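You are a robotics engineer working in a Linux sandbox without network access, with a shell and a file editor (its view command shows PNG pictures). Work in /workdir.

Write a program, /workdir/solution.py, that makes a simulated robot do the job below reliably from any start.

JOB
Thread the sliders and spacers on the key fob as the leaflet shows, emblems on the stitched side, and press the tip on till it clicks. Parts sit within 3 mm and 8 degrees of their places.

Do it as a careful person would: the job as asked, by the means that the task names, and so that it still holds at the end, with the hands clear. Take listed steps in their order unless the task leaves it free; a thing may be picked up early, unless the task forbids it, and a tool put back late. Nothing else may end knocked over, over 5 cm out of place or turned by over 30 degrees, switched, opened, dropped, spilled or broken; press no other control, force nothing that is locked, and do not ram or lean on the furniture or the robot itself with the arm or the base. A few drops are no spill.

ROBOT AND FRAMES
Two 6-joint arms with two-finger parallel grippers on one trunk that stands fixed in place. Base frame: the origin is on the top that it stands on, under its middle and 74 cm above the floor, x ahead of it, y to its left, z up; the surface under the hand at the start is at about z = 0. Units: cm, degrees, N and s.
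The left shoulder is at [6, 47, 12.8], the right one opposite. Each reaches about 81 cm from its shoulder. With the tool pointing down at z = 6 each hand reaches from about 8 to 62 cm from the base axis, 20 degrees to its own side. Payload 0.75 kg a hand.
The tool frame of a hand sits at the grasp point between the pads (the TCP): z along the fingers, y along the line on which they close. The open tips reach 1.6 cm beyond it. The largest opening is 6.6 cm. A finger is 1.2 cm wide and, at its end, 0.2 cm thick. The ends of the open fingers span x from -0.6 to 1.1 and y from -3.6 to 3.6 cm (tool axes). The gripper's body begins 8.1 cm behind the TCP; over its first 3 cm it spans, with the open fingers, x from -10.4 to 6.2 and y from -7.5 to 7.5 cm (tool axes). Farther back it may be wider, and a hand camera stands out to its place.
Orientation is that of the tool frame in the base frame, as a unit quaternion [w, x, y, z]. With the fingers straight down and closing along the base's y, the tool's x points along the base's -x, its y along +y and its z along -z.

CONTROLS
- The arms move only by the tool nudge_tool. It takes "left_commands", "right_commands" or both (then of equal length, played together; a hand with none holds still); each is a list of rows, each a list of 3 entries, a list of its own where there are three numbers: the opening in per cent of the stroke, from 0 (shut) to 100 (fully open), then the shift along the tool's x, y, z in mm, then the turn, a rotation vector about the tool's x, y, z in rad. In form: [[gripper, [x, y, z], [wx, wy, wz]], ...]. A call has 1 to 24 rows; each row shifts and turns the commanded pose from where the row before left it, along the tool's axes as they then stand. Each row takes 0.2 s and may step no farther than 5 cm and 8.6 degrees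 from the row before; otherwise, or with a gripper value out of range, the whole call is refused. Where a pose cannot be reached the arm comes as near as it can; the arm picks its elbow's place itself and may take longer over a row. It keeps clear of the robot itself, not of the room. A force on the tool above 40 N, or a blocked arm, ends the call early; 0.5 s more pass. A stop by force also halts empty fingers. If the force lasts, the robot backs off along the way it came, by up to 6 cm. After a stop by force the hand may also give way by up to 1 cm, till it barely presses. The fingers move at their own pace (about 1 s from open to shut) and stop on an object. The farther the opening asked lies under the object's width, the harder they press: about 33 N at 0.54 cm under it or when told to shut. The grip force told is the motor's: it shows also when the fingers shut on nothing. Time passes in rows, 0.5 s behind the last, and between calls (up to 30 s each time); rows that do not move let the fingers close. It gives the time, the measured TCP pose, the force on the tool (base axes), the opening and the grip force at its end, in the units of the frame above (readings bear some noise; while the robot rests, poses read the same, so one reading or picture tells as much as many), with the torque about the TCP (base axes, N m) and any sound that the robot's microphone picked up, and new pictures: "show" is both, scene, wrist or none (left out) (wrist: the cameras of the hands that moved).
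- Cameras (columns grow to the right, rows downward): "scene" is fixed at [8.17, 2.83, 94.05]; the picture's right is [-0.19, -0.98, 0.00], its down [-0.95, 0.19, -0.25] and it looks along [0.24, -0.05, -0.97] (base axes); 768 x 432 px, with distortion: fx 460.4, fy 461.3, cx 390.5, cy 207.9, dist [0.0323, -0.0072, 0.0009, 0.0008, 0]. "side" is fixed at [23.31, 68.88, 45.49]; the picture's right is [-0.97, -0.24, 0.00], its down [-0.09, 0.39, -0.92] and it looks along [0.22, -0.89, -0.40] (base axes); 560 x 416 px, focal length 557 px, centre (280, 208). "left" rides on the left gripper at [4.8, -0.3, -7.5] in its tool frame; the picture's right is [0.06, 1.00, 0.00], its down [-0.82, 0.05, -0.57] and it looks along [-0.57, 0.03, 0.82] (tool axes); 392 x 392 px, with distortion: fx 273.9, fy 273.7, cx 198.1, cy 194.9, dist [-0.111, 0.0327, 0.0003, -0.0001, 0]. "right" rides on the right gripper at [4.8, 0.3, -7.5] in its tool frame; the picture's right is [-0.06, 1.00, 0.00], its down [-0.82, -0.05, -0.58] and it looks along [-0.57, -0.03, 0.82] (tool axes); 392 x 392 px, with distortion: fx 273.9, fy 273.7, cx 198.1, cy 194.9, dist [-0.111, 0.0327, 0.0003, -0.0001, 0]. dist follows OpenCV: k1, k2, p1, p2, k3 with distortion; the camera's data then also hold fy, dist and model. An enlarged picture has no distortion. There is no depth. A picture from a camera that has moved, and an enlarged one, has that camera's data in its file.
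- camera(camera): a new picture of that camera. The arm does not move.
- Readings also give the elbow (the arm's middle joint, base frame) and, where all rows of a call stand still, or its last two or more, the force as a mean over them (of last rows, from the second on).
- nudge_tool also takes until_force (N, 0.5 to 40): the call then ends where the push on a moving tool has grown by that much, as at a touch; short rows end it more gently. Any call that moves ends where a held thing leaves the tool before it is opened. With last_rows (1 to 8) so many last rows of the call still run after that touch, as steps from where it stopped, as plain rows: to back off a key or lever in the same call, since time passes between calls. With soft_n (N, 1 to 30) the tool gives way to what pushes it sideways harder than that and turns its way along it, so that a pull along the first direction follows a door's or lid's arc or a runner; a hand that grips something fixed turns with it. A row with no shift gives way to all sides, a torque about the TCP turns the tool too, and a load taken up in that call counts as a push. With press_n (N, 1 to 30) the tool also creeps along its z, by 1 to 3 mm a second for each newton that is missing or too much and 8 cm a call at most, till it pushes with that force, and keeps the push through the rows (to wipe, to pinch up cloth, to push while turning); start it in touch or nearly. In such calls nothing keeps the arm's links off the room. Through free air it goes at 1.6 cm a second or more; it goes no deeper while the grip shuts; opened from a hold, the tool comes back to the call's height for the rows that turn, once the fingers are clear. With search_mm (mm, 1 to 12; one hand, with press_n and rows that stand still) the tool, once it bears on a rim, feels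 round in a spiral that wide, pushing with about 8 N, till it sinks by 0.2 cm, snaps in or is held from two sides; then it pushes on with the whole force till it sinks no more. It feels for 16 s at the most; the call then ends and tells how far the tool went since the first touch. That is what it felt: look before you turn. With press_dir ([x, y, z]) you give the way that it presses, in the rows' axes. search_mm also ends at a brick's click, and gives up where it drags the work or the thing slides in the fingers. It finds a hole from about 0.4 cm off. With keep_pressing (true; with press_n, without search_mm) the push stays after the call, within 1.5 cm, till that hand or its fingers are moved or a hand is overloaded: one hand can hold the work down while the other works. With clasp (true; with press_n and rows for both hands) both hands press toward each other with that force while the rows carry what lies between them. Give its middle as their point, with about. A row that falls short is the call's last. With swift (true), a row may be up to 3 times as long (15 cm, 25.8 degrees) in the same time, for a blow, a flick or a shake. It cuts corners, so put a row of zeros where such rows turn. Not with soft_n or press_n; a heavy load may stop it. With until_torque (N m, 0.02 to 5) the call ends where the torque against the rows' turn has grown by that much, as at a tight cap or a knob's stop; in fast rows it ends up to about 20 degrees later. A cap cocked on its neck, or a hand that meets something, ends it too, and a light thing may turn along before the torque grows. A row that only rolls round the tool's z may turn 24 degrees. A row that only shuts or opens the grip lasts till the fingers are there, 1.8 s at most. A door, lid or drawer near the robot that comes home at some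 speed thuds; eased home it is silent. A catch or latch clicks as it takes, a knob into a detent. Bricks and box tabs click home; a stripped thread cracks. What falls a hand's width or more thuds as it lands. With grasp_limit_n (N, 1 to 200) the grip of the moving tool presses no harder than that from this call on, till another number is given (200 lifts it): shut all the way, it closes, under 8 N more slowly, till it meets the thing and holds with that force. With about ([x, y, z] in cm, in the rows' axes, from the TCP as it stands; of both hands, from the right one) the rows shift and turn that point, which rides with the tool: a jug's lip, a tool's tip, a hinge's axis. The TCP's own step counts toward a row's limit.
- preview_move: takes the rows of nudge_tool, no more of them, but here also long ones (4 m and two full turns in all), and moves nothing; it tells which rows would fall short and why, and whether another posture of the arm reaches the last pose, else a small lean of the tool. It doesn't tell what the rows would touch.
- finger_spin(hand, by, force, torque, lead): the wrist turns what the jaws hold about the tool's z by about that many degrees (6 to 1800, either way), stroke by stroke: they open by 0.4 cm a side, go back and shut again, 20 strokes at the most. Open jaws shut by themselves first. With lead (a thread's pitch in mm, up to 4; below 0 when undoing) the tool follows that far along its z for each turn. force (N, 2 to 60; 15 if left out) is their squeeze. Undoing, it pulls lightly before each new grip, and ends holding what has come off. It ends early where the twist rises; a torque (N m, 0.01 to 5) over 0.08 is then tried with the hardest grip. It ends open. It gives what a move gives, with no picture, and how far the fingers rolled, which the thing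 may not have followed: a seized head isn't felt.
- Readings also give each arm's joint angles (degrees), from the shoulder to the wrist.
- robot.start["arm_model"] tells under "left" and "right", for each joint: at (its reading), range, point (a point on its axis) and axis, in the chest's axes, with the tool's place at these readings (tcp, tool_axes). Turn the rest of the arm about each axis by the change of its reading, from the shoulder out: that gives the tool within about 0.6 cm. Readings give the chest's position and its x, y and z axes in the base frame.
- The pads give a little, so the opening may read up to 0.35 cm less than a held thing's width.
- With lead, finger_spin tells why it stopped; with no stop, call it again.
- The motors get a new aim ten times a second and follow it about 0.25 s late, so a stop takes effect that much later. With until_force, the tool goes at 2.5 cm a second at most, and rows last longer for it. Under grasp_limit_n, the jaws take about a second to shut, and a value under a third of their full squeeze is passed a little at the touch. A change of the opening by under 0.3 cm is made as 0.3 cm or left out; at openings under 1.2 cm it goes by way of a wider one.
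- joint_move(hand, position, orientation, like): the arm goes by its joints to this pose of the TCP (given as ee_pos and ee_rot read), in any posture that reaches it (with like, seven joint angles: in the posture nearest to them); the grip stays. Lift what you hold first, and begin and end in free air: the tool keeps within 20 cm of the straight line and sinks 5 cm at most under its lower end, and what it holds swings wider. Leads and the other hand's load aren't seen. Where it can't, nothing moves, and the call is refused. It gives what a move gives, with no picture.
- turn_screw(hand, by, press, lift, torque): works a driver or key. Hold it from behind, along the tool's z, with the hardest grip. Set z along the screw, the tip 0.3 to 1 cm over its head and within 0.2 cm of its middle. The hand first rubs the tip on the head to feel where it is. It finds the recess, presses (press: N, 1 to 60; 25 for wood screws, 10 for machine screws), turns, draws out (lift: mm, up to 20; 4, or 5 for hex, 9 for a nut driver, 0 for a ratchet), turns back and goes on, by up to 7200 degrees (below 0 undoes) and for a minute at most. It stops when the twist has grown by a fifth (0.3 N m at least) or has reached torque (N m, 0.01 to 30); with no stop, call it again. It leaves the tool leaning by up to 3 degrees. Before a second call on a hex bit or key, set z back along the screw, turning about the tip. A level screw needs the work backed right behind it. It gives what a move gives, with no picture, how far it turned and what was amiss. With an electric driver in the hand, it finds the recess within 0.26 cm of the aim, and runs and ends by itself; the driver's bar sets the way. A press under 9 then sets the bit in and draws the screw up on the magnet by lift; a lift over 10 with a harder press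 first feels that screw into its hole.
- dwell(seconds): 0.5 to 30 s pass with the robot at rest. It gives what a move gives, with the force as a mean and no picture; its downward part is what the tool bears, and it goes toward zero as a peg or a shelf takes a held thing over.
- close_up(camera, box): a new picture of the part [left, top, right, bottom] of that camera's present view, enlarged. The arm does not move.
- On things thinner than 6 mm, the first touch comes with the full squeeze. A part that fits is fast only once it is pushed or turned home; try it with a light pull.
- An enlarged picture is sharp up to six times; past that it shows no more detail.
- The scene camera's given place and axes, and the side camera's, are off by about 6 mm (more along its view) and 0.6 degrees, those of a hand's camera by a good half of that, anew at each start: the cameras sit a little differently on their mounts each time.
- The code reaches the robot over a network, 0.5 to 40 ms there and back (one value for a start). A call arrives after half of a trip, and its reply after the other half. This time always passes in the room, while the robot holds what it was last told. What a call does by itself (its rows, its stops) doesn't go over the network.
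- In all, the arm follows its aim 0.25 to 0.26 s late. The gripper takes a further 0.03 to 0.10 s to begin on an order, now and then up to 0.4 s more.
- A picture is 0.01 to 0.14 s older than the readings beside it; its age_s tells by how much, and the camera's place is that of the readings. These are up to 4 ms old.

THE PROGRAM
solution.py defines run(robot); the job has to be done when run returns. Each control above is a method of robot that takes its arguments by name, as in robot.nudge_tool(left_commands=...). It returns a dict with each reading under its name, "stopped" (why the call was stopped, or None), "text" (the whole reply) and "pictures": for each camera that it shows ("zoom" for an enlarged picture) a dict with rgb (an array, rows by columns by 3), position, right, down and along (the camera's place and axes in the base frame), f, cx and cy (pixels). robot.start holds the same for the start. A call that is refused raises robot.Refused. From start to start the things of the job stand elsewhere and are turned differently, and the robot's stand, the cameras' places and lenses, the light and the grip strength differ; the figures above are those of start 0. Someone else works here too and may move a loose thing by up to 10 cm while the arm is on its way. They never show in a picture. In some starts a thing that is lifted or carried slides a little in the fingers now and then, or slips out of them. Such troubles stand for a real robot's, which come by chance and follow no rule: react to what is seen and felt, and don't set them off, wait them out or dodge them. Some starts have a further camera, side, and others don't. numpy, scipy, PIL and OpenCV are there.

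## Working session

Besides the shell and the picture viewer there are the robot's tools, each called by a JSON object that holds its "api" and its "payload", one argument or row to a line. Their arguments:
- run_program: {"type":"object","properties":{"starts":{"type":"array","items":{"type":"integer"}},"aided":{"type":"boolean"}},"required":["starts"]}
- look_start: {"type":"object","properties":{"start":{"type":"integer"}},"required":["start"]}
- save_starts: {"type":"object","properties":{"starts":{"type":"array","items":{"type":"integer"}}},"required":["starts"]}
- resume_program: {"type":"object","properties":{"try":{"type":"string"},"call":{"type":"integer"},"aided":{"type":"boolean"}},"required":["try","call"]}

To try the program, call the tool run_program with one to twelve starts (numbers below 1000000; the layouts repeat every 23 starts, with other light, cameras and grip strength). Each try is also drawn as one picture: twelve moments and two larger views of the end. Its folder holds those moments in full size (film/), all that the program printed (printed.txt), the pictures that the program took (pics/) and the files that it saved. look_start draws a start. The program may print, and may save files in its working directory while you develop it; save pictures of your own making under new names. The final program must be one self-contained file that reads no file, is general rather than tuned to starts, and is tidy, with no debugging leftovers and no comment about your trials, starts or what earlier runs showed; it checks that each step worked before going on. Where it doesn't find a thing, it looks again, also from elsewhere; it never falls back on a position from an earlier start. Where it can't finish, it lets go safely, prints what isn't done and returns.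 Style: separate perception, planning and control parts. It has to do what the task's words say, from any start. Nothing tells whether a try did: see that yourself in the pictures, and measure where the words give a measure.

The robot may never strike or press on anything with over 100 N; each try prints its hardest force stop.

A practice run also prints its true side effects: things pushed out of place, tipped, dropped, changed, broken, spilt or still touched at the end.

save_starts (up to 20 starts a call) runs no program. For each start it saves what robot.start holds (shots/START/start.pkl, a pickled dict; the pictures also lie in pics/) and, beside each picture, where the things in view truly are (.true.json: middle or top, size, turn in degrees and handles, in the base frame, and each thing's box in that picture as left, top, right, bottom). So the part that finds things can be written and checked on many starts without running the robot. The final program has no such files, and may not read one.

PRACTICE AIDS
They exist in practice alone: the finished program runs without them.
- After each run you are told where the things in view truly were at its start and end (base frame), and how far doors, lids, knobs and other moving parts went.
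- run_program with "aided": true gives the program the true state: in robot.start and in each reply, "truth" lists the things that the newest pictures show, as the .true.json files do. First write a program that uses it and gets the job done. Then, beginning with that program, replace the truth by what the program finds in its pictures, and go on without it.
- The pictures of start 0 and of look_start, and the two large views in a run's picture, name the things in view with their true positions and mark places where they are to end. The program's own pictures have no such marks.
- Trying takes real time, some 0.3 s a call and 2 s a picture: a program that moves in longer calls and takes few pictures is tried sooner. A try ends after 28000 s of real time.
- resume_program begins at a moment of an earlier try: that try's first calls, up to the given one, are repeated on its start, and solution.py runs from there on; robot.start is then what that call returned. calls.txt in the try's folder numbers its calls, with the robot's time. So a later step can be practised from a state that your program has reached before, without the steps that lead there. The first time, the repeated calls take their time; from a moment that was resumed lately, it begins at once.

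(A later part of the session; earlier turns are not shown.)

```bash
cd /workdir && cat src/60_job*
```

```text
# ======================================================================== the job

SURE = 0.25
STEPS, SETBACKS = 40, 10


class Job:
    def __init__(self, robot):
        self.hands = {name: Hand(robot, arm) for name, arm in Drive(robot).arms.items()}
        self.overhead = Overhead(robot)
        self.bench = Bench()
        linkages = {name: hand.arm.linkage for name, hand in self.hands.items()}
        self.planner = Planner(linkages, self.bench)
        self.calibrated = set()
        self.threader = None

    @property
    def remaining(self):
        return LEAFLET_ORDER[len(self.bench.load.kinds):]

    @property
    def missing(self):
        known = Counter(part.kind for part in self.bench.loose)
        return list((Counter(self.remaining) - known).elements())

    def other(self, hand):
        return self.hands[LEFT if hand.name == RIGHT else RIGHT]

    # ---- getting about

    def travel(self, hand, pose, opening=None):
        other = self.other(hand)
        tall = self.planner.tall(*arm_solids(other.arm.linkage, other.pose, other.arm.opening))
        path = self.planner.route(hand.name, hand.pose, pose, opening or hand.arm.opening, tall)
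        if gap(hand.pose, path[0])[0] > 0.5:
            hand.move(path[0], 1.2)
        if opening:
            hand.arm.grip = 100 * opening / STROKE
        hand.follow(path[1:] or path)
        hand.go(pose, ROUGH)

    def park(self, hand):
        if gap(hand.pose, PARKED[hand.name])[0] > 5:
            self.travel(hand, PARKED[hand.name])

    def use(self, name):
        """Gives a hand, calibrated if the fob is known, with the other one out of its way."""
        hand = self.hands[name]
        if not self.threader:
            self.park(self.other(hand))
        if name not in self.calibrated and self.bench.fob is not None:
            self.calibrate(hand)
        return hand

    def hover(self, name, point, distance, closings):
        """Gives a hand once its camera looks down at a point, or None if it cannot."""
        pose = self.planner.vantage(name, point, distance, closings)
        if pose is None:
            return None
        hand = self.use(name)
        self.travel(hand, pose, STROKE)
        return hand

    # ---- looking

    def survey(self):
        """Finds all things anew, with the hands out of the way."""
        self.clear_hands()
        bench = self.bench
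        view = self.overhead.survey(bench)
        fob = find_fob(view, bench)
        if fob.share < 0.45:
            bench.fob = self.search_fob()
            fob = find_fob(view, bench)
        if fob.share > 0.35:
            kinds = LEAFLET_ORDER[:bench.put_on]
            bench.load, bench.fob = read_load(view, kinds, fob.pose, (), 1.6)
        if not self.remaining:
            return
        covers = [LEAFLET.solid.at(bench.leaflet), FOB.solid.at(bench.fob)]
        found = [seen.part for seen in find_parts(
            view, bench, work_area(bench.board), self.remaining, covers, FLAT_DOUBT,
            board_colour(view, bench))]
        for part, known in itertools.product(found, bench.loose):
            if part.kind is known.kind and agrees(part.kind, part.pose, known.pose):
                part.weigh(np.sign(part.pose[:3, 2] @ known.pose[:3, 2]) * known.evidence)
        bench.loose = found

    def look_around(self, spots, radius):
        """Views from the hands of the surroundings of spots, which are given on the board."""
        for spot in transform(self.bench.board, raised(spots, BOARD_TOP / 2)):
            hand = self.hover(LEFT if spot[1] > 0 else RIGHT, spot, 1.4 * radius, [Y, -Y, X, -X])
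            if hand:
                area = raised(rectangle(2 * radius, 2 * radius), 0) + spot
                yield hand, hand.look(area), area

    def search_fob(self):
        self.bench.fob = None
        for _, view, _ in self.look_around([(0, 0), (0, -14), (0, 14)], 16):
            fob = find_fob(view, self.bench)
            if fob.share > 0.55:
                return fob.pose
        raise Trouble("the fob is not in sight")

    def search_parts(self):
        """Looks for the missing parts with the hands' cameras, and tells whether all were found."""
        bench = self.bench
        spots = [(x, y) for y in (-28, -14, 0, 14, 28) for x in (-12, 1, 14)]
        for hand, view, area in self.look_around(spots, 9):
            covers = hand.fingers + self.planner.obstacles(BOARD_TOP) + self.planner.tall()
            doubt = 2 * hand.calibration.doubt(area.mean(axis=0)) + FLAT_DOUBT
            for seen in find_parts(view, bench, area, self.missing, covers, doubt, hand.grey):
                part = seen.part
                apart = FOB.solid.at(bench.fob).distance(part.place) > 0.3
                if apart and min(seen.merit, seen.credence) > 4:
                    part.pose, part.doubt = seated(bench, part.kind.shape, part.pose), 1.0
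                    bench.loose.append(part)
            if not self.missing:
                return True
        return False

    def calibrate(self, hand):
        """Finds how a hand lies off its readings from a look at the fob."""
        bench = self.bench
        across = unit(np.cross(Z, bench.fob[:3, 0]))
        middle = transform(bench.fob, FOB_LENGTH / 2 * X)
        pose = self.planner.vantage(hand.name, middle, 13, [across, -across])
        if pose is None:
            raise Trouble(f"the {hand.name} hand cannot get over the fob")
        self.travel(hand, pose, STROKE)
        view = hand.look(bench.board_solid.corners)
        found = find_bench(view, bench, hand.fingers)
        if judge(view, bench.load.fob.fine, found.pose, hand.fingers).share < 0.7:
            raise Trouble(f"the {hand.name} camera does not find the fob")
        hand.calibration.learn(found, bench.fob, covariance(RESTING + [0.1, 0.1, 0, 0, 0, 0.01]))
        hand.grey = board_colour(hand.placed(view), bench)
        self.calibrated.add(hand.name)

    def find_again(self, hand, part, doubt, covers):
        """A close view of a loose part and its pose there, which may seem off by the doubt.

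        A sighting that is not clear, or not as expected, gets a second look that is centred on it.
        """
        kind, spot, reach = part.kind, part.place, np.clip(3 * doubt[:3].max(), 1.4, 2.0)
        for enough in (5, 0):
            view = hand.look(transform(frame(hand.pose[:3, :3], spot), box_corners(reach + 1.2)))
            seen = sight(view, self.bench, spot, reach, [kind], covers,
                         2 * doubt + [1, 1, 0, 0, 0, 0.3], hand.grey, part.pose).get(kind)
            if seen is None:
                break
            if seen.credence > enough + 5 * (not agrees(kind, seen.part.pose, part.pose)):
                return view, kind.alike(seen.part.pose, part.pose)
            spot, reach = seen.part.place, 2.0
        raise Trouble(f"the {kind.name} is not where it was")

    def look_at(self, hand, part):
        """Looks at a loose part from close by, and tells whether it lay as it was thought to."""
        bench, kind = self.bench, part.kind
        doubt = np.hypot(hand.calibration.doubt(part.place), [part.doubt] * 2 + [0] * 4)
        covers = hand.fingers + self.planner.obstacles(BOARD_TOP, [part])
        view, pose = self.find_again(hand, part, doubt, covers)
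        way = np.linalg.norm((pose - part.pose)[:2, 3])
        unmoved = agrees(kind, pose, part.pose) and way < 3 * np.linalg.norm(doubt[:3])
        hiding = with_board(covers, bench, kind.shape, seated(bench, kind.shape, pose))
        found = fit(view, kind.shape.fine, pose, np.repeat([0.6, 0.15], 3), 0.1, hiding)
        if not unmoved:
            part.pose, part.evidence, part.doubt = seated(bench, kind.shape, found.pose), 0.0, 2.0
        part.weigh(emblem_evidence(view, kind, found.pose, hiding))
        found.pose = kind.alike(found.pose, part.pose)
        spread = covariance((LEANING if leans(part.pose) else RESTING)
                            + part.doubt * np.array([1, 1, 0, 0, 0, 0.5]))
        part.pose = seated(bench, kind.shape, hand.calibration.learn(found, part.pose, spread))
        part.doubt = 0.12
        return unmoved

    def inspect(self, part):
        """Looks at a slider from several sides, till it is sure which way its emblem faces."""
        for closing in (Y, X, -X, -Y):
            hand = self.hover(RIGHT, part.place, 5, [closing])
            if hand:
                self.look_at(hand, part)
            if part.evidence >= SURE:
                return
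        part.evidence = SURE

    def distrust_hands(self):
        """Has both hands calibrated anew when they are next used."""
        self.calibrated.clear()
        for hand in self.hands.values():
            hand.calibration.spread = Calibration.UNKNOWN

    def look_at_fob(self, hand):
        bench = self.bench
        view = hand.look(transform(bench.fob, FOB_SURROUNDINGS))
        head, origin = transform(bench.fob, [HEAD.corners.mean(axis=0), 0 * X])
        spread = covariance([0.1, 0.1, 0.03, 0.006, 0.006, 0.015], head, origin)
        for scale in (1.5, 2.3):
            doubt = scale * hand.calibration.doubt(head) + np.repeat([0.2, 0], 3)
            seeming = Belief(bench.fob, spread).loosened(doubt, head)
            found = track(view, bench.load.fob, seeming, hand.fingers)
            if found.share > 0.75:
                break
        if found.share < 0.6:
            raise Trouble("the fob is not where it was")
        bench.fob = hand.calibration.learn(found, bench.fob, spread)

    # ---- handling parts

    def approach(self, grasp, part):
        """Looks at a part from above a grasp, and tells whether that, moved with it, still suits."""
        hand = self.use(grasp.hand)
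        self.travel(hand, shift(z=HOVER) @ grasp.pose, grasp.opening)
        before = part.pose
        unmoved = self.look_at(hand, part)
        grasp.pose = part.pose @ inverse(part.kind.alike(before, part.pose)) @ grasp.pose
        return unmoved and part.pose[:3, 2] @ before[:3, 2] > 0

    def take(self, grasp, part):
        hand = self.hands[grasp.hand]
        hand.go(shift(z=1.5) @ grasp.pose)
        hand.go(grasp.pose)
        held = inverse(hand.pose) @ part.pose
        if not hand.close(grasp.width):
            hand.release(grasp.opening)
            raise Trouble(f"the {part.kind.name} was not grasped")
        held[1, 3] = 0
        hand.part, hand.grasp = part, grasp
        hand.held = Belief(held, covariance([0.15, 0.05, 0.15, 0.03, 0.08, 0.03]))
        self.bench.loose.remove(part)
        hand.move(shift(z=HOVER) @ hand.pose)

    def set_down(self, hand, pose):
        """Brings what a hand holds down to the board, with the tool at this pose."""
        if np.greater(gap(shift(z=LIFT) @ pose, hand.pose), (1.5, 8 * DEG)).any():
            self.travel(hand, shift(z=1.5) @ pose)
        hand.go(shift(z=0.4) @ pose)
        hand.move(shift(z=-0.1) @ pose, 0.25)

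    def lay_out(self, move):
        part, grasp, planner = move.part, move.grasp, self.planner
        if not self.approach(grasp, part):
            return
        hand = self.hands[grasp.hand]
        self.take(grasp, part)
        hand.look_at_part(hand.look(transform(hand.pose, box_corners(1.8, PAD))))
        move = planner.placement(part, grasp, hand.held.pose, planner.holding_solids()) or move
        self.set_down(hand, move.release)
        part.pose, part.doubt = move.rest, 0.4
        self.bench.loose.append(part)
        hand.release(grasp.width + 1.0)
        self.look_at(hand, part)

    def thread(self):
        hand = self.hands[RIGHT]
        forward = inverse(frame(DOWN) @ spin(Y, -THREADING_LEANS[1]))
        hand.held.pose = hand.part.kind.alike(hand.held.pose, forward)
        self.travel(hand, self.threader.tool(-Threader.RUN_UP))
        self.threader.thread()

    # ---- handling the fob

    def hold_fob(self):
        bench, hand = self.bench, self.use(LEFT)
        grasp = self.planner.fob_grasp(bench.fob, self.planner.obstacles(BOARD_TOP, fob=False))
        if grasp is None:
            raise Trouble("the fob's head is out of reach")
        held = grasp.relative_to(bench.fob)
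        self.travel(hand, shift(z=HOVER) @ grasp.pose, grasp.opening)
        for rise in (1.5, 0):
            self.look_at_fob(hand)
            hand.go(shift(z=rise) @ bench.fob @ inverse(held))
        if not hand.close(HEAD_WIDTH):
            hand.release(grasp.opening)
            raise Trouble("the fob was not grasped")
        hand.grasp, grasp.pose = grasp, hand.pose
        self.threader = Threader(hand, self.hands[RIGHT], bench)
        hand.go(shift(z=LIFT) @ hand.pose, ROUGH)
        hand.arm.relax()
        self.threader.look_along(hand, 0.15)

    def free_fob(self, place=None):
        """Lays the fob down at a place or where it lay, and elsewhere if something is under it."""
        if not self.threader:
            return
        self.park(self.hands[RIGHT])
        bench, hand, threader = self.bench, self.hands[LEFT], self.threader
        places = [bench.fob if place is None else place]
        tool = inverse(hand.grasp.relative_to(bench.fob))
        try:
            while hand.holds(HEAD_WIDTH):
                self.set_down(hand, places[-1] @ tool)
                threader.expect(hand.pose @ inverse(tool))
                threader.look_along(hand, 0.1)
                if threader.rise < 2.5 * DEG or len(places) == 3:
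                    bench.fob = laid_flat(threader.fob.pose, STRAP_HEIGHT)
                    break
                places.append(self.planner.fob_place(places))
        finally:
            self.threader = None
            hand.release(HEAD_WIDTH + 1.2)

    def move_fob(self):
        place = self.planner.fob_place([self.bench.fob])
        self.hold_fob()
        self.free_fob(place)

    def clear_hands(self):
        """Puts back what the hands hold, and takes them out of the way."""
        for hand in self.hands.values():
            if hand.part:
                if hand.holds(hand.grasp.width):
                    self.set_down(hand, hand.grasp.pose)
                hand.release(hand.grasp.opening)
        self.free_fob()
        for name in (RIGHT, LEFT):
            self.park(self.hands[name])

    # ---- the order of the work

    def prepare(self):
        """Takes a step toward having all parts ready for the right hand; False if they are."""
        bench, planner = self.bench, self.planner
        holding = planner.holding_solids()
        awkward = planner.in_the_lane(bench.fob) + [
            part for part in bench.loose if not planner.threading_grasp(part, holding)]
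        unsure = [part for part in bench.loose
                  if part.kind.figure is not None and part.evidence < SURE]
        cramped = not self.threader and planner.station_cost(bench.fob, []) > 1.5
        if not (self.missing or awkward or unsure or cramped):
            return False
        if self.threader:
            self.free_fob()
        elif self.missing:
            if not self.search_parts():
                self.move_fob()
                raise Trouble(f"the {self.missing[0].name} is not in sight")
        elif cramped and planner.fob_grasp(bench.fob, planner.obstacles(BOARD_TOP, fob=False)):
            self.move_fob()
            self.survey()
        elif awkward:
            move = next(filter(None, map(planner.move, awkward)), None)
            if move is None:
                if planner.in_the_lane(bench.fob):
                    self.move_fob()
                raise Trouble(f"the {awkward[0].kind.name} cannot be grasped")
            self.lay_out(move)
        elif unsure:
            self.inspect(unsure[0])
        else:
            raise Trouble("the fob's head is out of reach")
        return True

    def thread_next(self):
        if self.threader and abs(self.threader.rise) > 4 * DEG:
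            self.free_fob()
        if not self.threader:
            if RIGHT not in self.calibrated:
                self.use(RIGHT)
            self.hold_fob()
        holding = self.planner.holding_solids()
        grasps = {part: self.planner.threading_grasp(part, holding)
                  for part in self.bench.loose if part.kind is self.remaining[0]}
        part = min(grasps, key=lambda part: grasps[part].cost if grasps[part] else np.inf)
        if grasps[part] and self.approach(grasps[part], part):
            if part.kind.figure is None or part.evidence >= SURE:
                self.take(grasps[part], part)
                self.thread()

    def attempt(self):
        """Looks at how things stand and goes on from there. Tells whether the job was seen done."""
        self.survey()
        if not self.remaining:
            return True
        for _ in range(STEPS):
            if self.remaining and not self.prepare():
                self.thread_next()
        return False

    def give_up(self):
        try:
            self.clear_hands()
        except Trouble:
            for hand in self.hands.values():
                hand.arm.set_grip(STROKE)
        print("Not done:", ", ".join(kind.name for kind in self.remaining) or "the last check")

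    def run(self):
        for hand in self.hands.values():
            hand.learn_mount()
        most, setbacks = 0, 0
        while setbacks < SETBACKS:
            try:
                if self.attempt():
                    print("Done: all parts are on the fob, and the tip has clicked.")
                    return
            except Trouble as trouble:
                print(f"Looking again, as {trouble}.")
            count = len(self.bench.load.kinds)
            most, setbacks = max(most, count), 0 if count > most else setbacks + 1
            if setbacks > 1:
                self.distrust_hands()
        self.give_up()


def run(robot):
    Job(robot).run()
```

```bash
cd /workdir && cat src/30_kin* src/40_planning*
```

```text
# ======================================================================== kinematics

class Linkage:
    """The geometry of one arm.

    Its joints are the turn of the arm's plane, the upper arm's angle from the vertical, the
    elbow's bend, the forearm's roll, the wrist's bend and the hand's roll. Its bias is the twist
    by which the hand lies off its readings wherever it is.
    """
    LOWEST = np.array([-120, -60, 28, -100, 14, -166]) * DEG
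    HIGHEST = np.array([120, 77, 150, 100, 120, 166]) * DEG

    def __init__(self, start, hand):
        model = start["arm_model"][hand]
        shoulder, elbow, wrist = np.array(model["point"])[[1, 3, 5]]
        self.bias = np.zeros(6)
        self.shoulder = shoulder + start["chest position"]
        self.upper, self.fore, self.tool = np.linalg.norm(
            [elbow - shoulder, wrist - elbow, model["tcp"] - wrist], axis=1)

    def joints(self, poses):
        """The joints for one tool pose or many. Out of reach, the elbow is straight."""
        turn = poses[..., :3, :3]
        wrist = poses[..., :3, 3] - self.tool * turn[..., 2] - self.shoulder
        span = np.linalg.norm(wrist, axis=-1)
        plane = np.arctan2(wrist[..., 1], wrist[..., 0])
        slope = np.arccos(wrist[..., 2] / span)
        at_shoulder, at_wrist = (
            np.arccos(np.clip((near ** 2 + span ** 2 - far ** 2) / (2 * near * span), -1, 1))
            for near, far in ((self.upper, self.fore), (self.fore, self.upper)))
        forearm = Rotation.from_euler("ZY", np.stack([plane, slope + at_wrist], axis=-1)).as_matrix()
        rest = np.swapaxes(forearm, -1, -2) @ turn
        return np.stack([plane, slope - at_shoulder, at_shoulder + at_wrist,
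                         np.arctan2(rest[..., 1, 2], rest[..., 0, 2]),
                         np.arccos(np.clip(rest[..., 2, 2], -1, 1)),
                         np.arctan2(rest[..., 2, 1], -rest[..., 2, 0])], axis=-1)

    def pose(self, joints):
        plane, upper, elbow, roll, bend, twirl = joints
        return (frame(place=self.shoulder) @ spin(Z, plane) @ spin(Y, upper) @ shift(z=self.upper)
                @ spin(Y, elbow) @ shift(z=self.fore) @ spin(Z, roll) @ spin(Y, bend)
                @ spin(Z, twirl) @ shift(z=self.tool))

    def forearm(self, poses):
        """Points on the forearm's axis, from the wrist to the elbow, for one tool pose or many."""
        plane, upper = np.moveaxis(self.joints(poses)[..., :2], -1, 0)
        elbow = self.shoulder + self.upper * np.stack(
            [np.sin(upper) * np.cos(plane), np.sin(upper) * np.sin(plane), np.cos(upper)], axis=-1)
        return np.linspace(poses[..., :3, 3] - self.tool * poses[..., :3, 2], elbow, 7, axis=-2)

    def jacobian(self, joints):
        pose, step = self.pose(joints), 1e-4
        return np.array([twist_between(pose, self.pose(joints + step * axis)) / step
                         for axis in np.eye(6)]).T

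    def ease(self, poses):
        """How far the joints stay within their comfortable ranges; negative beyond them."""
        readings = frame(rotation(-self.bias[3:])) @ poses
        readings[..., :3, 3] = poses[..., :3, 3] - self.bias[:3]
        joints = self.joints(readings)
        return np.minimum(joints - self.LOWEST, self.HIGHEST - joints).min(axis=-1)


class Calibration:
    """A Kalman filter for the twist by which a hand truly lies off its readings.

    The twist is the sum of a fixed one, that of offsets in the joints, and a local one that
    fades as the arm moves on.
    """
    FIXED = np.repeat([1.2, 2.5 * DEG], 3)
    OFFSETS = np.array([0.4, 0.4, 0.5, 1.2, 1.2, 1.5]) * DEG
    LOCAL = np.repeat([0.18, 0.7 * DEG], 3)
    UNKNOWN = np.diag(np.r_[FIXED, OFFSETS, LOCAL] ** 2)

    def __init__(self, linkage, reading):
        self.linkage, self.reading = linkage, reading
        self.state, self.spread = np.zeros(18), self.UNKNOWN

    def slopes(self, reading):
        return np.c_[np.eye(6), self.linkage.jacobian(self.linkage.joints(reading)), np.eye(6)]

    def fading(self, reading):
        way = np.linalg.norm(self.linkage.joints(reading) - self.linkage.joints(self.reading))
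        return np.r_[np.ones(12), np.full(6, np.exp(-way / (70 * DEG)))]

    def error(self, reading):
        return self.slopes(reading) @ (self.fading(reading) * self.state)

    def true_pose(self, reading):
        return nudged(reading, self.error(reading))

    def reading_for(self, pose):
        return nudged(pose, -self.error(nudged(pose, -self.error(pose))))

    def move_on(self, reading):
        fading = self.fading(reading)
        self.state, self.spread = fading * self.state, self.spread * np.outer(fading, fading)
        self.spread[12:, 12:] += np.diag((1 - fading[12:] ** 2) * self.LOCAL ** 2 + self.LOCAL ** 2 / 100)
        self.reading = reading

    def bearing(self, point):
        return lever(self.true_pose(self.reading)[:3, 3], point) @ self.slopes(self.reading)

    def doubt(self, point):
        """By what twist a thing at this point may seem to be off, seen from the hand."""
        bearing = self.bearing(point)
        return np.sqrt(np.diag(bearing @ self.spread @ bearing.T))

    def learn(self, found, believed, spread):
        """Takes in the fit of a thing whose believed pose has this covariance, and amends that."""
        bearing = self.bearing(believed[:3, 3])
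        weight = np.linalg.inv(bearing @ self.spread @ bearing.T + spread + found.noise)
        surprise = twist_between(found.pose, believed)
        gain = self.spread @ bearing.T @ weight
        self.state = self.state + gain @ surprise
        self.spread = self.spread - gain @ bearing @ self.spread
        self.linkage.bias = self.state[:6]
        return nudged(believed, -spread @ weight @ surprise)


# ======================================================================== planning
#
# A hand leans about the line on which it closes. With a positive lean its camera is low. The
# station is where both arms have the most room to work on the strap's end.

LEANS = np.array([-34, -20, 0, 12, 25, 35, 45]) * DEG
ALL_LEANS = np.arange(-34, 43, 4) * DEG
THREADING_LEANS = np.array([22, 28, 36]) * DEG
HOLDING_LEANS = np.array([35, 42]) * DEG
HOVER = 3.5
LIFT = 1.8
TRAVEL_HEIGHT = 6.8
LIFTED_FOB = Solid.around(np.vstack([FOB.corners, FOB.corners + LIFT * Z]))
STATION = np.array([31.0, -3.0])
PARKED = {LEFT: frame(DOWN, (26, 48, 22)), RIGHT: frame(DOWN, (26, -48, 22))}


def placed(poses, points):
    """Points of the tool frame at each of many poses."""
    return points @ np.swapaxes(poses[:, :3, :3], 1, 2) + poses[:, None, :3, 3]


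def shortfall(value, wanted):
    return np.maximum(1 - value / wanted, 0)


def arm_solids(linkage, pose, opening):
    wrist, *_, elbow = linkage.forearm(pose)
    reach = np.linalg.norm(elbow - wrist) / 2
    forearm = box_corners((FOREARM_RADIUS, FOREARM_RADIUS, reach), reach * Z)
    return [*finger_solids(pose, opening), *(solid.at(pose) for solid in BODY_SOLIDS),
            Solid.around(forearm).at(frame(swing(Z, unit(elbow - wrist)), wrist))]


def arm_room(linkage, poses, tall):
    """How far the body of the hand and the forearm stay from tall things, at each pose."""
    body, forearm = placed(poses, BODY_POINTS), linkage.forearm(poses)
    return np.min([np.minimum(solid.distance(body).min(axis=1),
                              solid.distance(forearm).min(axis=1) - FOREARM_RADIUS)
                   for solid in tall], axis=0)


def hand_costs(linkage, poses, openings, floor, low, tall, squeeze=0.0):
    """How awkward each pose of a hand is; infinite out of reach or in a collision.

    The fingers may pass close by the low things. The whole hand keeps well clear of the tall.
    """
    ease = linkage.ease(poses)
    costs = np.full(len(poses), np.inf)
    chosen = np.flatnonzero(ease > 0)
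    if not len(chosen):
        return costs
    openings = np.broadcast_to(openings, len(poses))[chosen]
    fingers = placed(poses[chosen], FINGER_POINTS + openings[:, None, None] * FINGER_TRAVEL)
    body = placed(poses[chosen], BODY_POINTS)
    finger_room, body_room = np.full(len(chosen), 9.0), body[..., 2].min(axis=1) - floor
    for solid in low:
        near = np.flatnonzero(solid.distance(poses[chosen, :3, 3]) < 14)
        finger_room[near] = np.minimum(finger_room[near], solid.distance(fingers[near]).min(axis=1))
        body_room[near] = np.minimum(body_room[near], solid.distance(body[near]).min(axis=1))
    body_room = np.minimum(body_room, arm_room(linkage, poses[chosen], tall) - 0.8)
    for solid in tall:
        finger_room = np.minimum(finger_room, solid.distance(fingers).min(axis=1) - 0.4)
    cost = (4 * shortfall(finger_room, 0.45) + 3 * shortfall(body_room, 2.2)
            + 2 * shortfall(ease[chosen], 15 * DEG) ** 2)
    costs[chosen] = np.where((finger_room > 0.05 - squeeze) & (body_room > 0.7), cost, np.inf)
    return costs


@dataclass
class Grasp:
    hand: str
    pose: np.ndarray
    width: float
    opening: float
    cost: float

    def relative_to(self, pose):
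        return inverse(self.pose) @ pose


def lean_of(pose):
    return np.arctan2(-pose[2, 0], -pose[2, 2])


def pad_pose(closing, lean, pad):
    """The tool pose that closes along this line, leans so, and has its pad point there."""
    down = unit(closing * closing[2] - Z)
    turn = np.c_[np.cross(closing, down), closing, down] @ rotation(-lean * Y)
    return frame(turn, pad - turn @ PAD)


def grasp_pose(shape, pose, closing, lean, along=0.0, aside=0.0):
    """Where the tool is when it grasps a resting shape a little below its middle."""
    corners = transform(pose, shape.corners)
    pad = corners.mean(axis=0) if shape is not TIP else transform(pose, 0.2 * X)
    pad = pad + along * unit(np.cross(Z, closing)) + aside * closing
    pad[2] = max(pad[2] - 0.15, corners[:, 2].min() + 0.18 + 0.5 * abs(np.sin(lean)))
    return pad_pose(closing, lean, pad)


def floor_under(shape, pose):
    return 0.0 if lies_low(shape, pose) else BOARD_TOP


def turns_to_go(kind, up):
    """How many quarter turns a part that has this side up is from lying flat, emblem up."""
    if kind.figure is None:
        return int(abs(up[2]) < 0.95)
    return 0 if up[2] > 0.95 else 2 if up[2] < -0.95 else 1


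def threading_closings(kind, pose):
    """The lines along which the right hand may close, with the hole ahead and the camera behind."""
    if turns_to_go(kind, pose[2, :3]):
        return []
    across = unit(np.cross(Z, pose[:3, 0]))
    return [across] if kind.shape is TIP else [across, -across]


def landing_cost(turns, lean, exact):
    return 9 * turns + 4 * abs(exact - lean) + 0.5 * abs(lean)


@dataclass
class Move:
    """A part is grasped, and let go with the tool at the release pose, to come to rest."""
    part: Part
    grasp: Grasp
    release: np.ndarray
    rest: np.ndarray
    cost: float


class Planner:
    """Chooses grasps, places and paths from what is known of the bench."""

    def __init__(self, linkages, bench):
        self.linkages, self.bench = linkages, bench

    def obstacles(self, floor, but=(), fob=True):
        """The low things that a hand above this floor has to mind."""
        bench = self.bench
        low = [part.solid for part in bench.loose if part not in but]
        low += [FOB.solid.at(bench.fob)] if fob else []
        return low + ([bench.board_solid] if floor < BOARD_TOP else [])

    def tall(self, *more):
        known = self.bench.leaflet is not None
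        return [LEAFLET.solid.at(self.bench.leaflet), *more] if known else list(more)

    def grasps(self, hand, shape, pose, closings, leans, low, tall, overhang=0.0, squeeze=0.0):
        """For each line of closing and each lean, the best grasp, if there is one.

        In a tight spot the pads may overhang the shape, and the fingers squeeze by low things.
        """
        found = []
        for closing in closings:
            corners = transform(pose, shape.corners)
            width = np.ptp(corners @ closing)
            spare = max(np.ptp(corners @ unit(np.cross(Z, closing))) / 2 - 0.55, 0.15) + overhang
            ways = list(itertools.product(
                (0, -spare, spare), ((0.7, 0), (0.45, 0), (0.5, -0.3), (0.5, 0.3), (0.25, 0))))
            poses = np.array([grasp_pose(shape, pose, closing, lean, along, aside)
                              for lean in leans for along, (_, aside) in ways])
            poses[:, 2, 3] += overhang / 2
            openings = np.tile([width + 2 * play for _, (play, _) in ways], len(leans))
            costs = hand_costs(self.linkages[hand], poses, openings, floor_under(shape, pose),
                               low, tall, squeeze)
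            costs += np.tile([0.8 * (along != 0) + 2 * (0.7 - play) + 1.5 * abs(aside)
                              for along, (play, aside) in ways], len(leans))
            costs[self.linkages[hand].ease(shift(z=HOVER) @ poses) < -4 * DEG] = np.inf
            best = costs.reshape(len(leans), -1).argmin(axis=1) + len(ways) * np.arange(len(leans))
            found += [Grasp(hand, poses[i], width, openings[i], costs[i])
                      for i in best if np.isfinite(costs[i])]
        return sorted(found, key=lambda grasp: grasp.cost)

    def fob_grasp(self, fob, low):
        """How the left hand holds the fob's head, leaning away from the strap."""
        found = self.grasps(LEFT, HEAD, fob, [-unit(np.cross(Z, fob[:3, 0]))], HOLDING_LEANS,
                            low, self.tall())
        return min(found, key=lambda grasp: grasp.cost - 3 * lean_of(grasp.pose), default=None)

    def station_cost(self, fob, low):
        """How awkward it is to hold the fob up from this pose and to thread parts on it."""
        grasp = self.fob_grasp(fob, low)
        if grasp is None:
            return np.inf
        closing = unit(np.cross(Z, fob[:3, 0]))
        poses = np.array([grasp_pose(SLIDER, fob @ shift(x, 0, LIFT), closing, lean)
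                          for lean in THREADING_LEANS[[0, -1]] for x in (-3.5, 2.0)])
        holding = arm_solids(self.linkages[LEFT], shift(z=LIFT) @ grasp.pose, HEAD_WIDTH)
        costs = hand_costs(self.linkages[RIGHT], poses, WIDTH, BOARD_TOP, [], self.tall(*holding))
        return grasp.cost + costs.max()

    def fob_place(self, shunned):
        """The best clear place for the fob on the board, away from those that are shunned."""
        bench, low = self.bench, self.obstacles(BOARD_TOP, fob=False)
        places = []
        for x, y in itertools.product(np.arange(-10.5, 11, 1.5), np.arange(-26, 11, 2.0)):
            fob = bench.board @ upright((x, y, (BOARD_TOP + HEIGHT) / 2), 90 * DEG)
            body = FOB.solid.at(fob)
            if (all(body.distance(solid.corners).min() > 0.8 for solid in low)
                    and all(gap(fob, other)[0] > 3.5 for other in shunned)):
                far = np.linalg.norm(fob[:2, 3] - STATION)
                places.append((0.15 * far + 0.7 * len(self.in_the_lane(fob)), fob))
        places = sorted(places, key=lambda place: place[0])[:20]
        costs = [cost + 2 * self.station_cost(fob, low) for cost, fob in places]
        if not np.isfinite(costs).any():
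            raise Trouble("there is no other place for the fob")
        return places[np.argmin(costs)][1]

    def holding_solids(self):
        """Where the right arm may not be at a grasp, lest it meets the left one there or above."""
        grasp = self.fob_grasp(self.bench.fob, [])
        solids = arm_solids(self.linkages[LEFT], grasp.pose, HEAD_WIDTH) if grasp else []
        return [Solid.around(np.vstack([solid.corners + rise * Z for rise in (LIFT, -4)])).grown(1.2)
                for solid in solids]

    def lane(self, fob):
        """The room on the board that the fingers of both hands need about the fob."""
        return Solid.around(box_corners((11.4, 2.9, 3), (6.6, 0, 0))).at(fob)

    def in_the_lane(self, fob):
        lane = self.lane(fob)
        return [part for part in self.bench.loose if lane.distance(part.solid.corners).min() < 0]

    def threading_grasp(self, part, holding):
        """The best grasp from which the right hand can thread a part, if there is one."""
        floor = floor_under(part.kind.shape, part.pose)
        found = self.grasps(RIGHT, part.kind.shape, part.pose,
                            threading_closings(part.kind, part.pose), THREADING_LEANS,
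                            [*self.obstacles(floor, [part], fob=False), LIFTED_FOB.at(self.bench.fob)],
                            self.tall(*holding))
        for grasp in found:
            grasp.cost += 2 * abs(lean_of(grasp.pose) - THREADING_LEANS[1])
            grasp.cost += 0.1 * abs(self.linkages[RIGHT].joints(grasp.pose)[5])
        return min((grasp for grasp in found if grasp.cost < 2.5),
                   key=lambda grasp: grasp.cost, default=None)

    def any_grasps(self, part, leans=LEANS, overhang=0.0, squeeze=0.0):
        low = self.obstacles(floor_under(part.kind.shape, part.pose), [part])
        axes = [axis for axis in part.pose[:3, :3].T if abs(axis[2]) < 0.35]
        closings = axes + [-axis for axis in axes]
        return [grasp for hand in self.linkages
                for grasp in self.grasps(hand, part.kind.shape, part.pose, closings, leans,
                                         low, self.tall(), overhang, squeeze)]

    def free_spots(self, part):
        """Spots on the board with room to put a part down and take it again, and their costs."""
        bench = self.bench
        grid = itertools.product(np.arange(-11.25, 12, 2.5), np.arange(-27, 28, 2.0))
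        spots = transform(bench.board, raised(np.array(list(grid)), BOARD_TOP / 2))
        room = np.full(len(spots), 9.0)
        for other in bench.loose:
            if other is not part:
                room = np.minimum(room, np.linalg.norm((spots - other.place)[:, :2], axis=1))
        costs = 8 * shortfall(room, 4.4) + 0.03 * np.linalg.norm(spots - bench.fob[:3, 3], axis=1)
        free = (room > 3.2) & (self.lane(bench.fob).distance(spots + Z) > 1.7)
        return spots[free], costs[free]

    def next_step_costs(self, kind, rests, holding):
        """How awkward it is to go on with a part from each of these poses."""
        first = rests[0]
        poses = []
        if not turns_to_go(kind, first[2, :3]):
            hands, tall = [RIGHT], self.tall(*holding)
            poses = [grasp_pose(kind.shape, first, closing, THREADING_LEANS[1])
                     for closing in threading_closings(kind, first)]
        else:
            hands, tall = list(self.linkages), self.tall()
            level = first[:3, 2] if abs(first[2, 2]) < 0.5 else first[:3, 0]
            closing = unit(np.cross(level, Z))
            poses = [grasp_pose(kind.shape, first, closing, LEANS[-1])]
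        costs = [hand_costs(self.linkages[hand], rests @ inverse(first) @ pose, WIDTH + 1.4,
                            BOARD_TOP, [], tall) for hand in hands for pose in poses]
        return np.minimum(np.min(costs, axis=0), 6.0)

    def landings(self, part, held):
        """The ways to put down a part so held: turns to go, lean at release and lean at rest."""
        half = np.ptp(part.kind.shape.corners, axis=0) / 2
        found = []
        for up in np.vstack([np.eye(3), -np.eye(3)]):
            in_tool = held[:3, :3] @ up
            if abs(in_tool[1]) > 0.3:
                continue
            exact = np.arctan2(-in_tool[0], -in_tool[2])
            lean = np.clip(exact, LEANS[0], LEANS[-1])
            tipping = np.arctan2(np.abs(np.cross(held[1, :3], up)) @ half, np.abs(up) @ half)
            if abs(exact - lean) < 0.55 * tipping:
                found.append((turns_to_go(part.kind, up), lean, exact))
        return found

    def placement(self, part, grasp, held, holding):
        """The best place to put down a part that is held so, turned as far as helps."""
        landings = self.landings(part, held)
        spots, spot_costs = self.free_spots(part)
        if not landings or not len(spots):
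            return None
        turns, lean, exact = min(landings, key=lambda way: (way[0], abs(way[1] - way[2])))
        linkage = self.linkages[grasp.hand]
        shape = part.kind.shape

        def on_board(lean):
            tool = frame(DOWN) @ spin(Y, -lean)
            lowest = min(transform(tool @ held, shape.corners)[:, 2].min(),
                         transform(tool, FINGER_POINTS)[:, 2].min())
            return shift(*-(tool @ held)[:2, 3], -lowest) @ tool

        yaws = np.arange(0, 360, 30) * DEG
        places = np.tile([spin(Z, yaw) for yaw in yaws], (len(spots), 1, 1))
        places[:, :3, 3] = np.repeat(spots, len(yaws), axis=0)
        releases, rests = places @ on_board(lean), places @ on_board(exact) @ held
        costs = np.repeat(spot_costs, len(yaws)) + 2 * shortfall(linkage.ease(releases), 15 * DEG)
        costs += 0.15 * np.abs(linkage.joints(releases)[:, 5] - linkage.joints(grasp.pose)[5])
        costs[linkage.ease(releases) < 0] = np.inf
        far = np.linalg.norm(places[:, :2, 3] - self.linkages[RIGHT].shoulder[:2], axis=1) - 55
        chosen = np.argsort(costs + 0.5 * (turns == 0) * far.clip(0, 20))[:300]
        costs = costs[chosen] + self.next_step_costs(part.kind, rests[chosen], holding)
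        costs += hand_costs(linkage, releases[chosen], grasp.width + 1.0, BOARD_TOP,
                            self.obstacles(BOARD_TOP, [part]), self.tall())
        best = costs.argmin()
        release, rest = releases[chosen[best]], rests[chosen[best]]
        drop = transform(rest, shape.corners)[:, 2].min() - BOARD_TOP
        cost = costs[best] + grasp.cost + landing_cost(turns, lean, exact) + 3 * drop
        return Move(part, grasp, release, shift(z=-drop) @ rest, cost) if cost < np.inf else None

    def move(self, part):
        """A move that brings a part, or a neighbour that is in its way, nearer to being threaded."""
        found = self.any_grasps(part)
        for other in [] if found else self.bench.loose:
            if 0 < np.linalg.norm(other.place - part.place) < 4.5 and self.any_grasps(other):
                return self.move(other)
        for overhang, squeeze in ((0.25, 0), (0.5, 0), (0.5, 0.2), (0.5, 0.45)):
            found = found or self.any_grasps(part, ALL_LEANS, overhang, squeeze)

        def promise(grasp):
            ways = self.landings(part, grasp.relative_to(part.pose))
            return grasp.cost + min((landing_cost(*way) for way in ways), default=np.inf)

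        holding, best = self.holding_solids(), None
        for grasp in sorted(found, key=promise)[:16]:
            if best and promise(grasp) > best.cost - 1.0:
                break
            move = self.placement(part, grasp, grasp.relative_to(part.pose), holding)
            if move and (best is None or move.cost < best.cost):
                best = move
        return best

    def vantage(self, hand, point, distance, closings):
        """A pose from which the hand's camera looks steeply at a point that far beyond the fingers."""
        leans = np.repeat(LEANS[:5], len(closings))
        poses = np.array([pad_pose(closing, lean, point) @ shift(*-distance * SIGHT)
                          for closing, lean in zip(itertools.cycle(closings), leans)])
        costs = hand_costs(self.linkages[hand], poses, STROKE, BOARD_TOP + 3, [], self.tall())
        costs += np.abs(leans + 10 * DEG)
        return poses[costs.argmin()] if np.isfinite(costs.min()) else None

    def sweep(self, hand, start, end):
        """Poses on a straight line, turning as the joints would."""
        linkage = self.linkages[hand]
        first, last = linkage.joints(start), linkage.joints(end)
        count = int(max(gap(start, end)[0] / 3.5, np.abs(last - first).max() / (7.5 * DEG))) + 1
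        poses = []
        for share in np.arange(1, count + 1) / count:
            turn = linkage.pose(first + share * (last - first))[:3, :3]
            pad = (1 - share) * transform(start, PAD) + share * transform(end, PAD)
            poses.append(frame(turn, pad - turn @ PAD))
        return poses[:-1] + [end]

    def route(self, hand, start, end, opening, tall):
        """A path from above one pose to above another, round the tall things."""
        def aloft(pose, height):
            return shift(z=max(height - transform(pose, PAD)[2], 0)) @ pose

        linkage = self.linkages[hand]
        home = unit((linkage.shoulder - (start[:3, 3] + end[:3, 3]) / 2) * (1, 1, 0))
        best = np.inf, None
        for height, back in itertools.product((TRAVEL_HEIGHT, TRAVEL_HEIGHT + 6),
                                              (0 * X, 6 * home, -6 * X, 12 * home)):
            ends = [aloft(start, height), aloft(end, height)]
            stops = [ends[0], *(shift(*back) @ pose for pose in ends), ends[1]]
            across = [pose for pair in zip(stops, stops[1:]) if gap(*pair) > (1e-6, 1e-6)
                      for pose in self.sweep(hand, *pair)]
            poses = np.array([ends[0], *across])
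            fingers = placed(poses, FINGER_POINTS + opening * FINGER_TRAVEL)
            room = np.min([arm_room(linkage, poses, tall),
                           *(solid.distance(fingers).min(axis=1) for solid in tall)], axis=0)
            cost = shortfall(room.min(), np.clip(min(room[0], room[-1]), 0.5, 3.0))
            cost += 10 * max(min(linkage.ease(poses[[0, -1]]).min(), 0) - linkage.ease(poses).min(), 0)
            if cost < best[0] - 0.1:
                best = cost, list(poses)
            if cost < 0.15:
                break
        return best[1]
```

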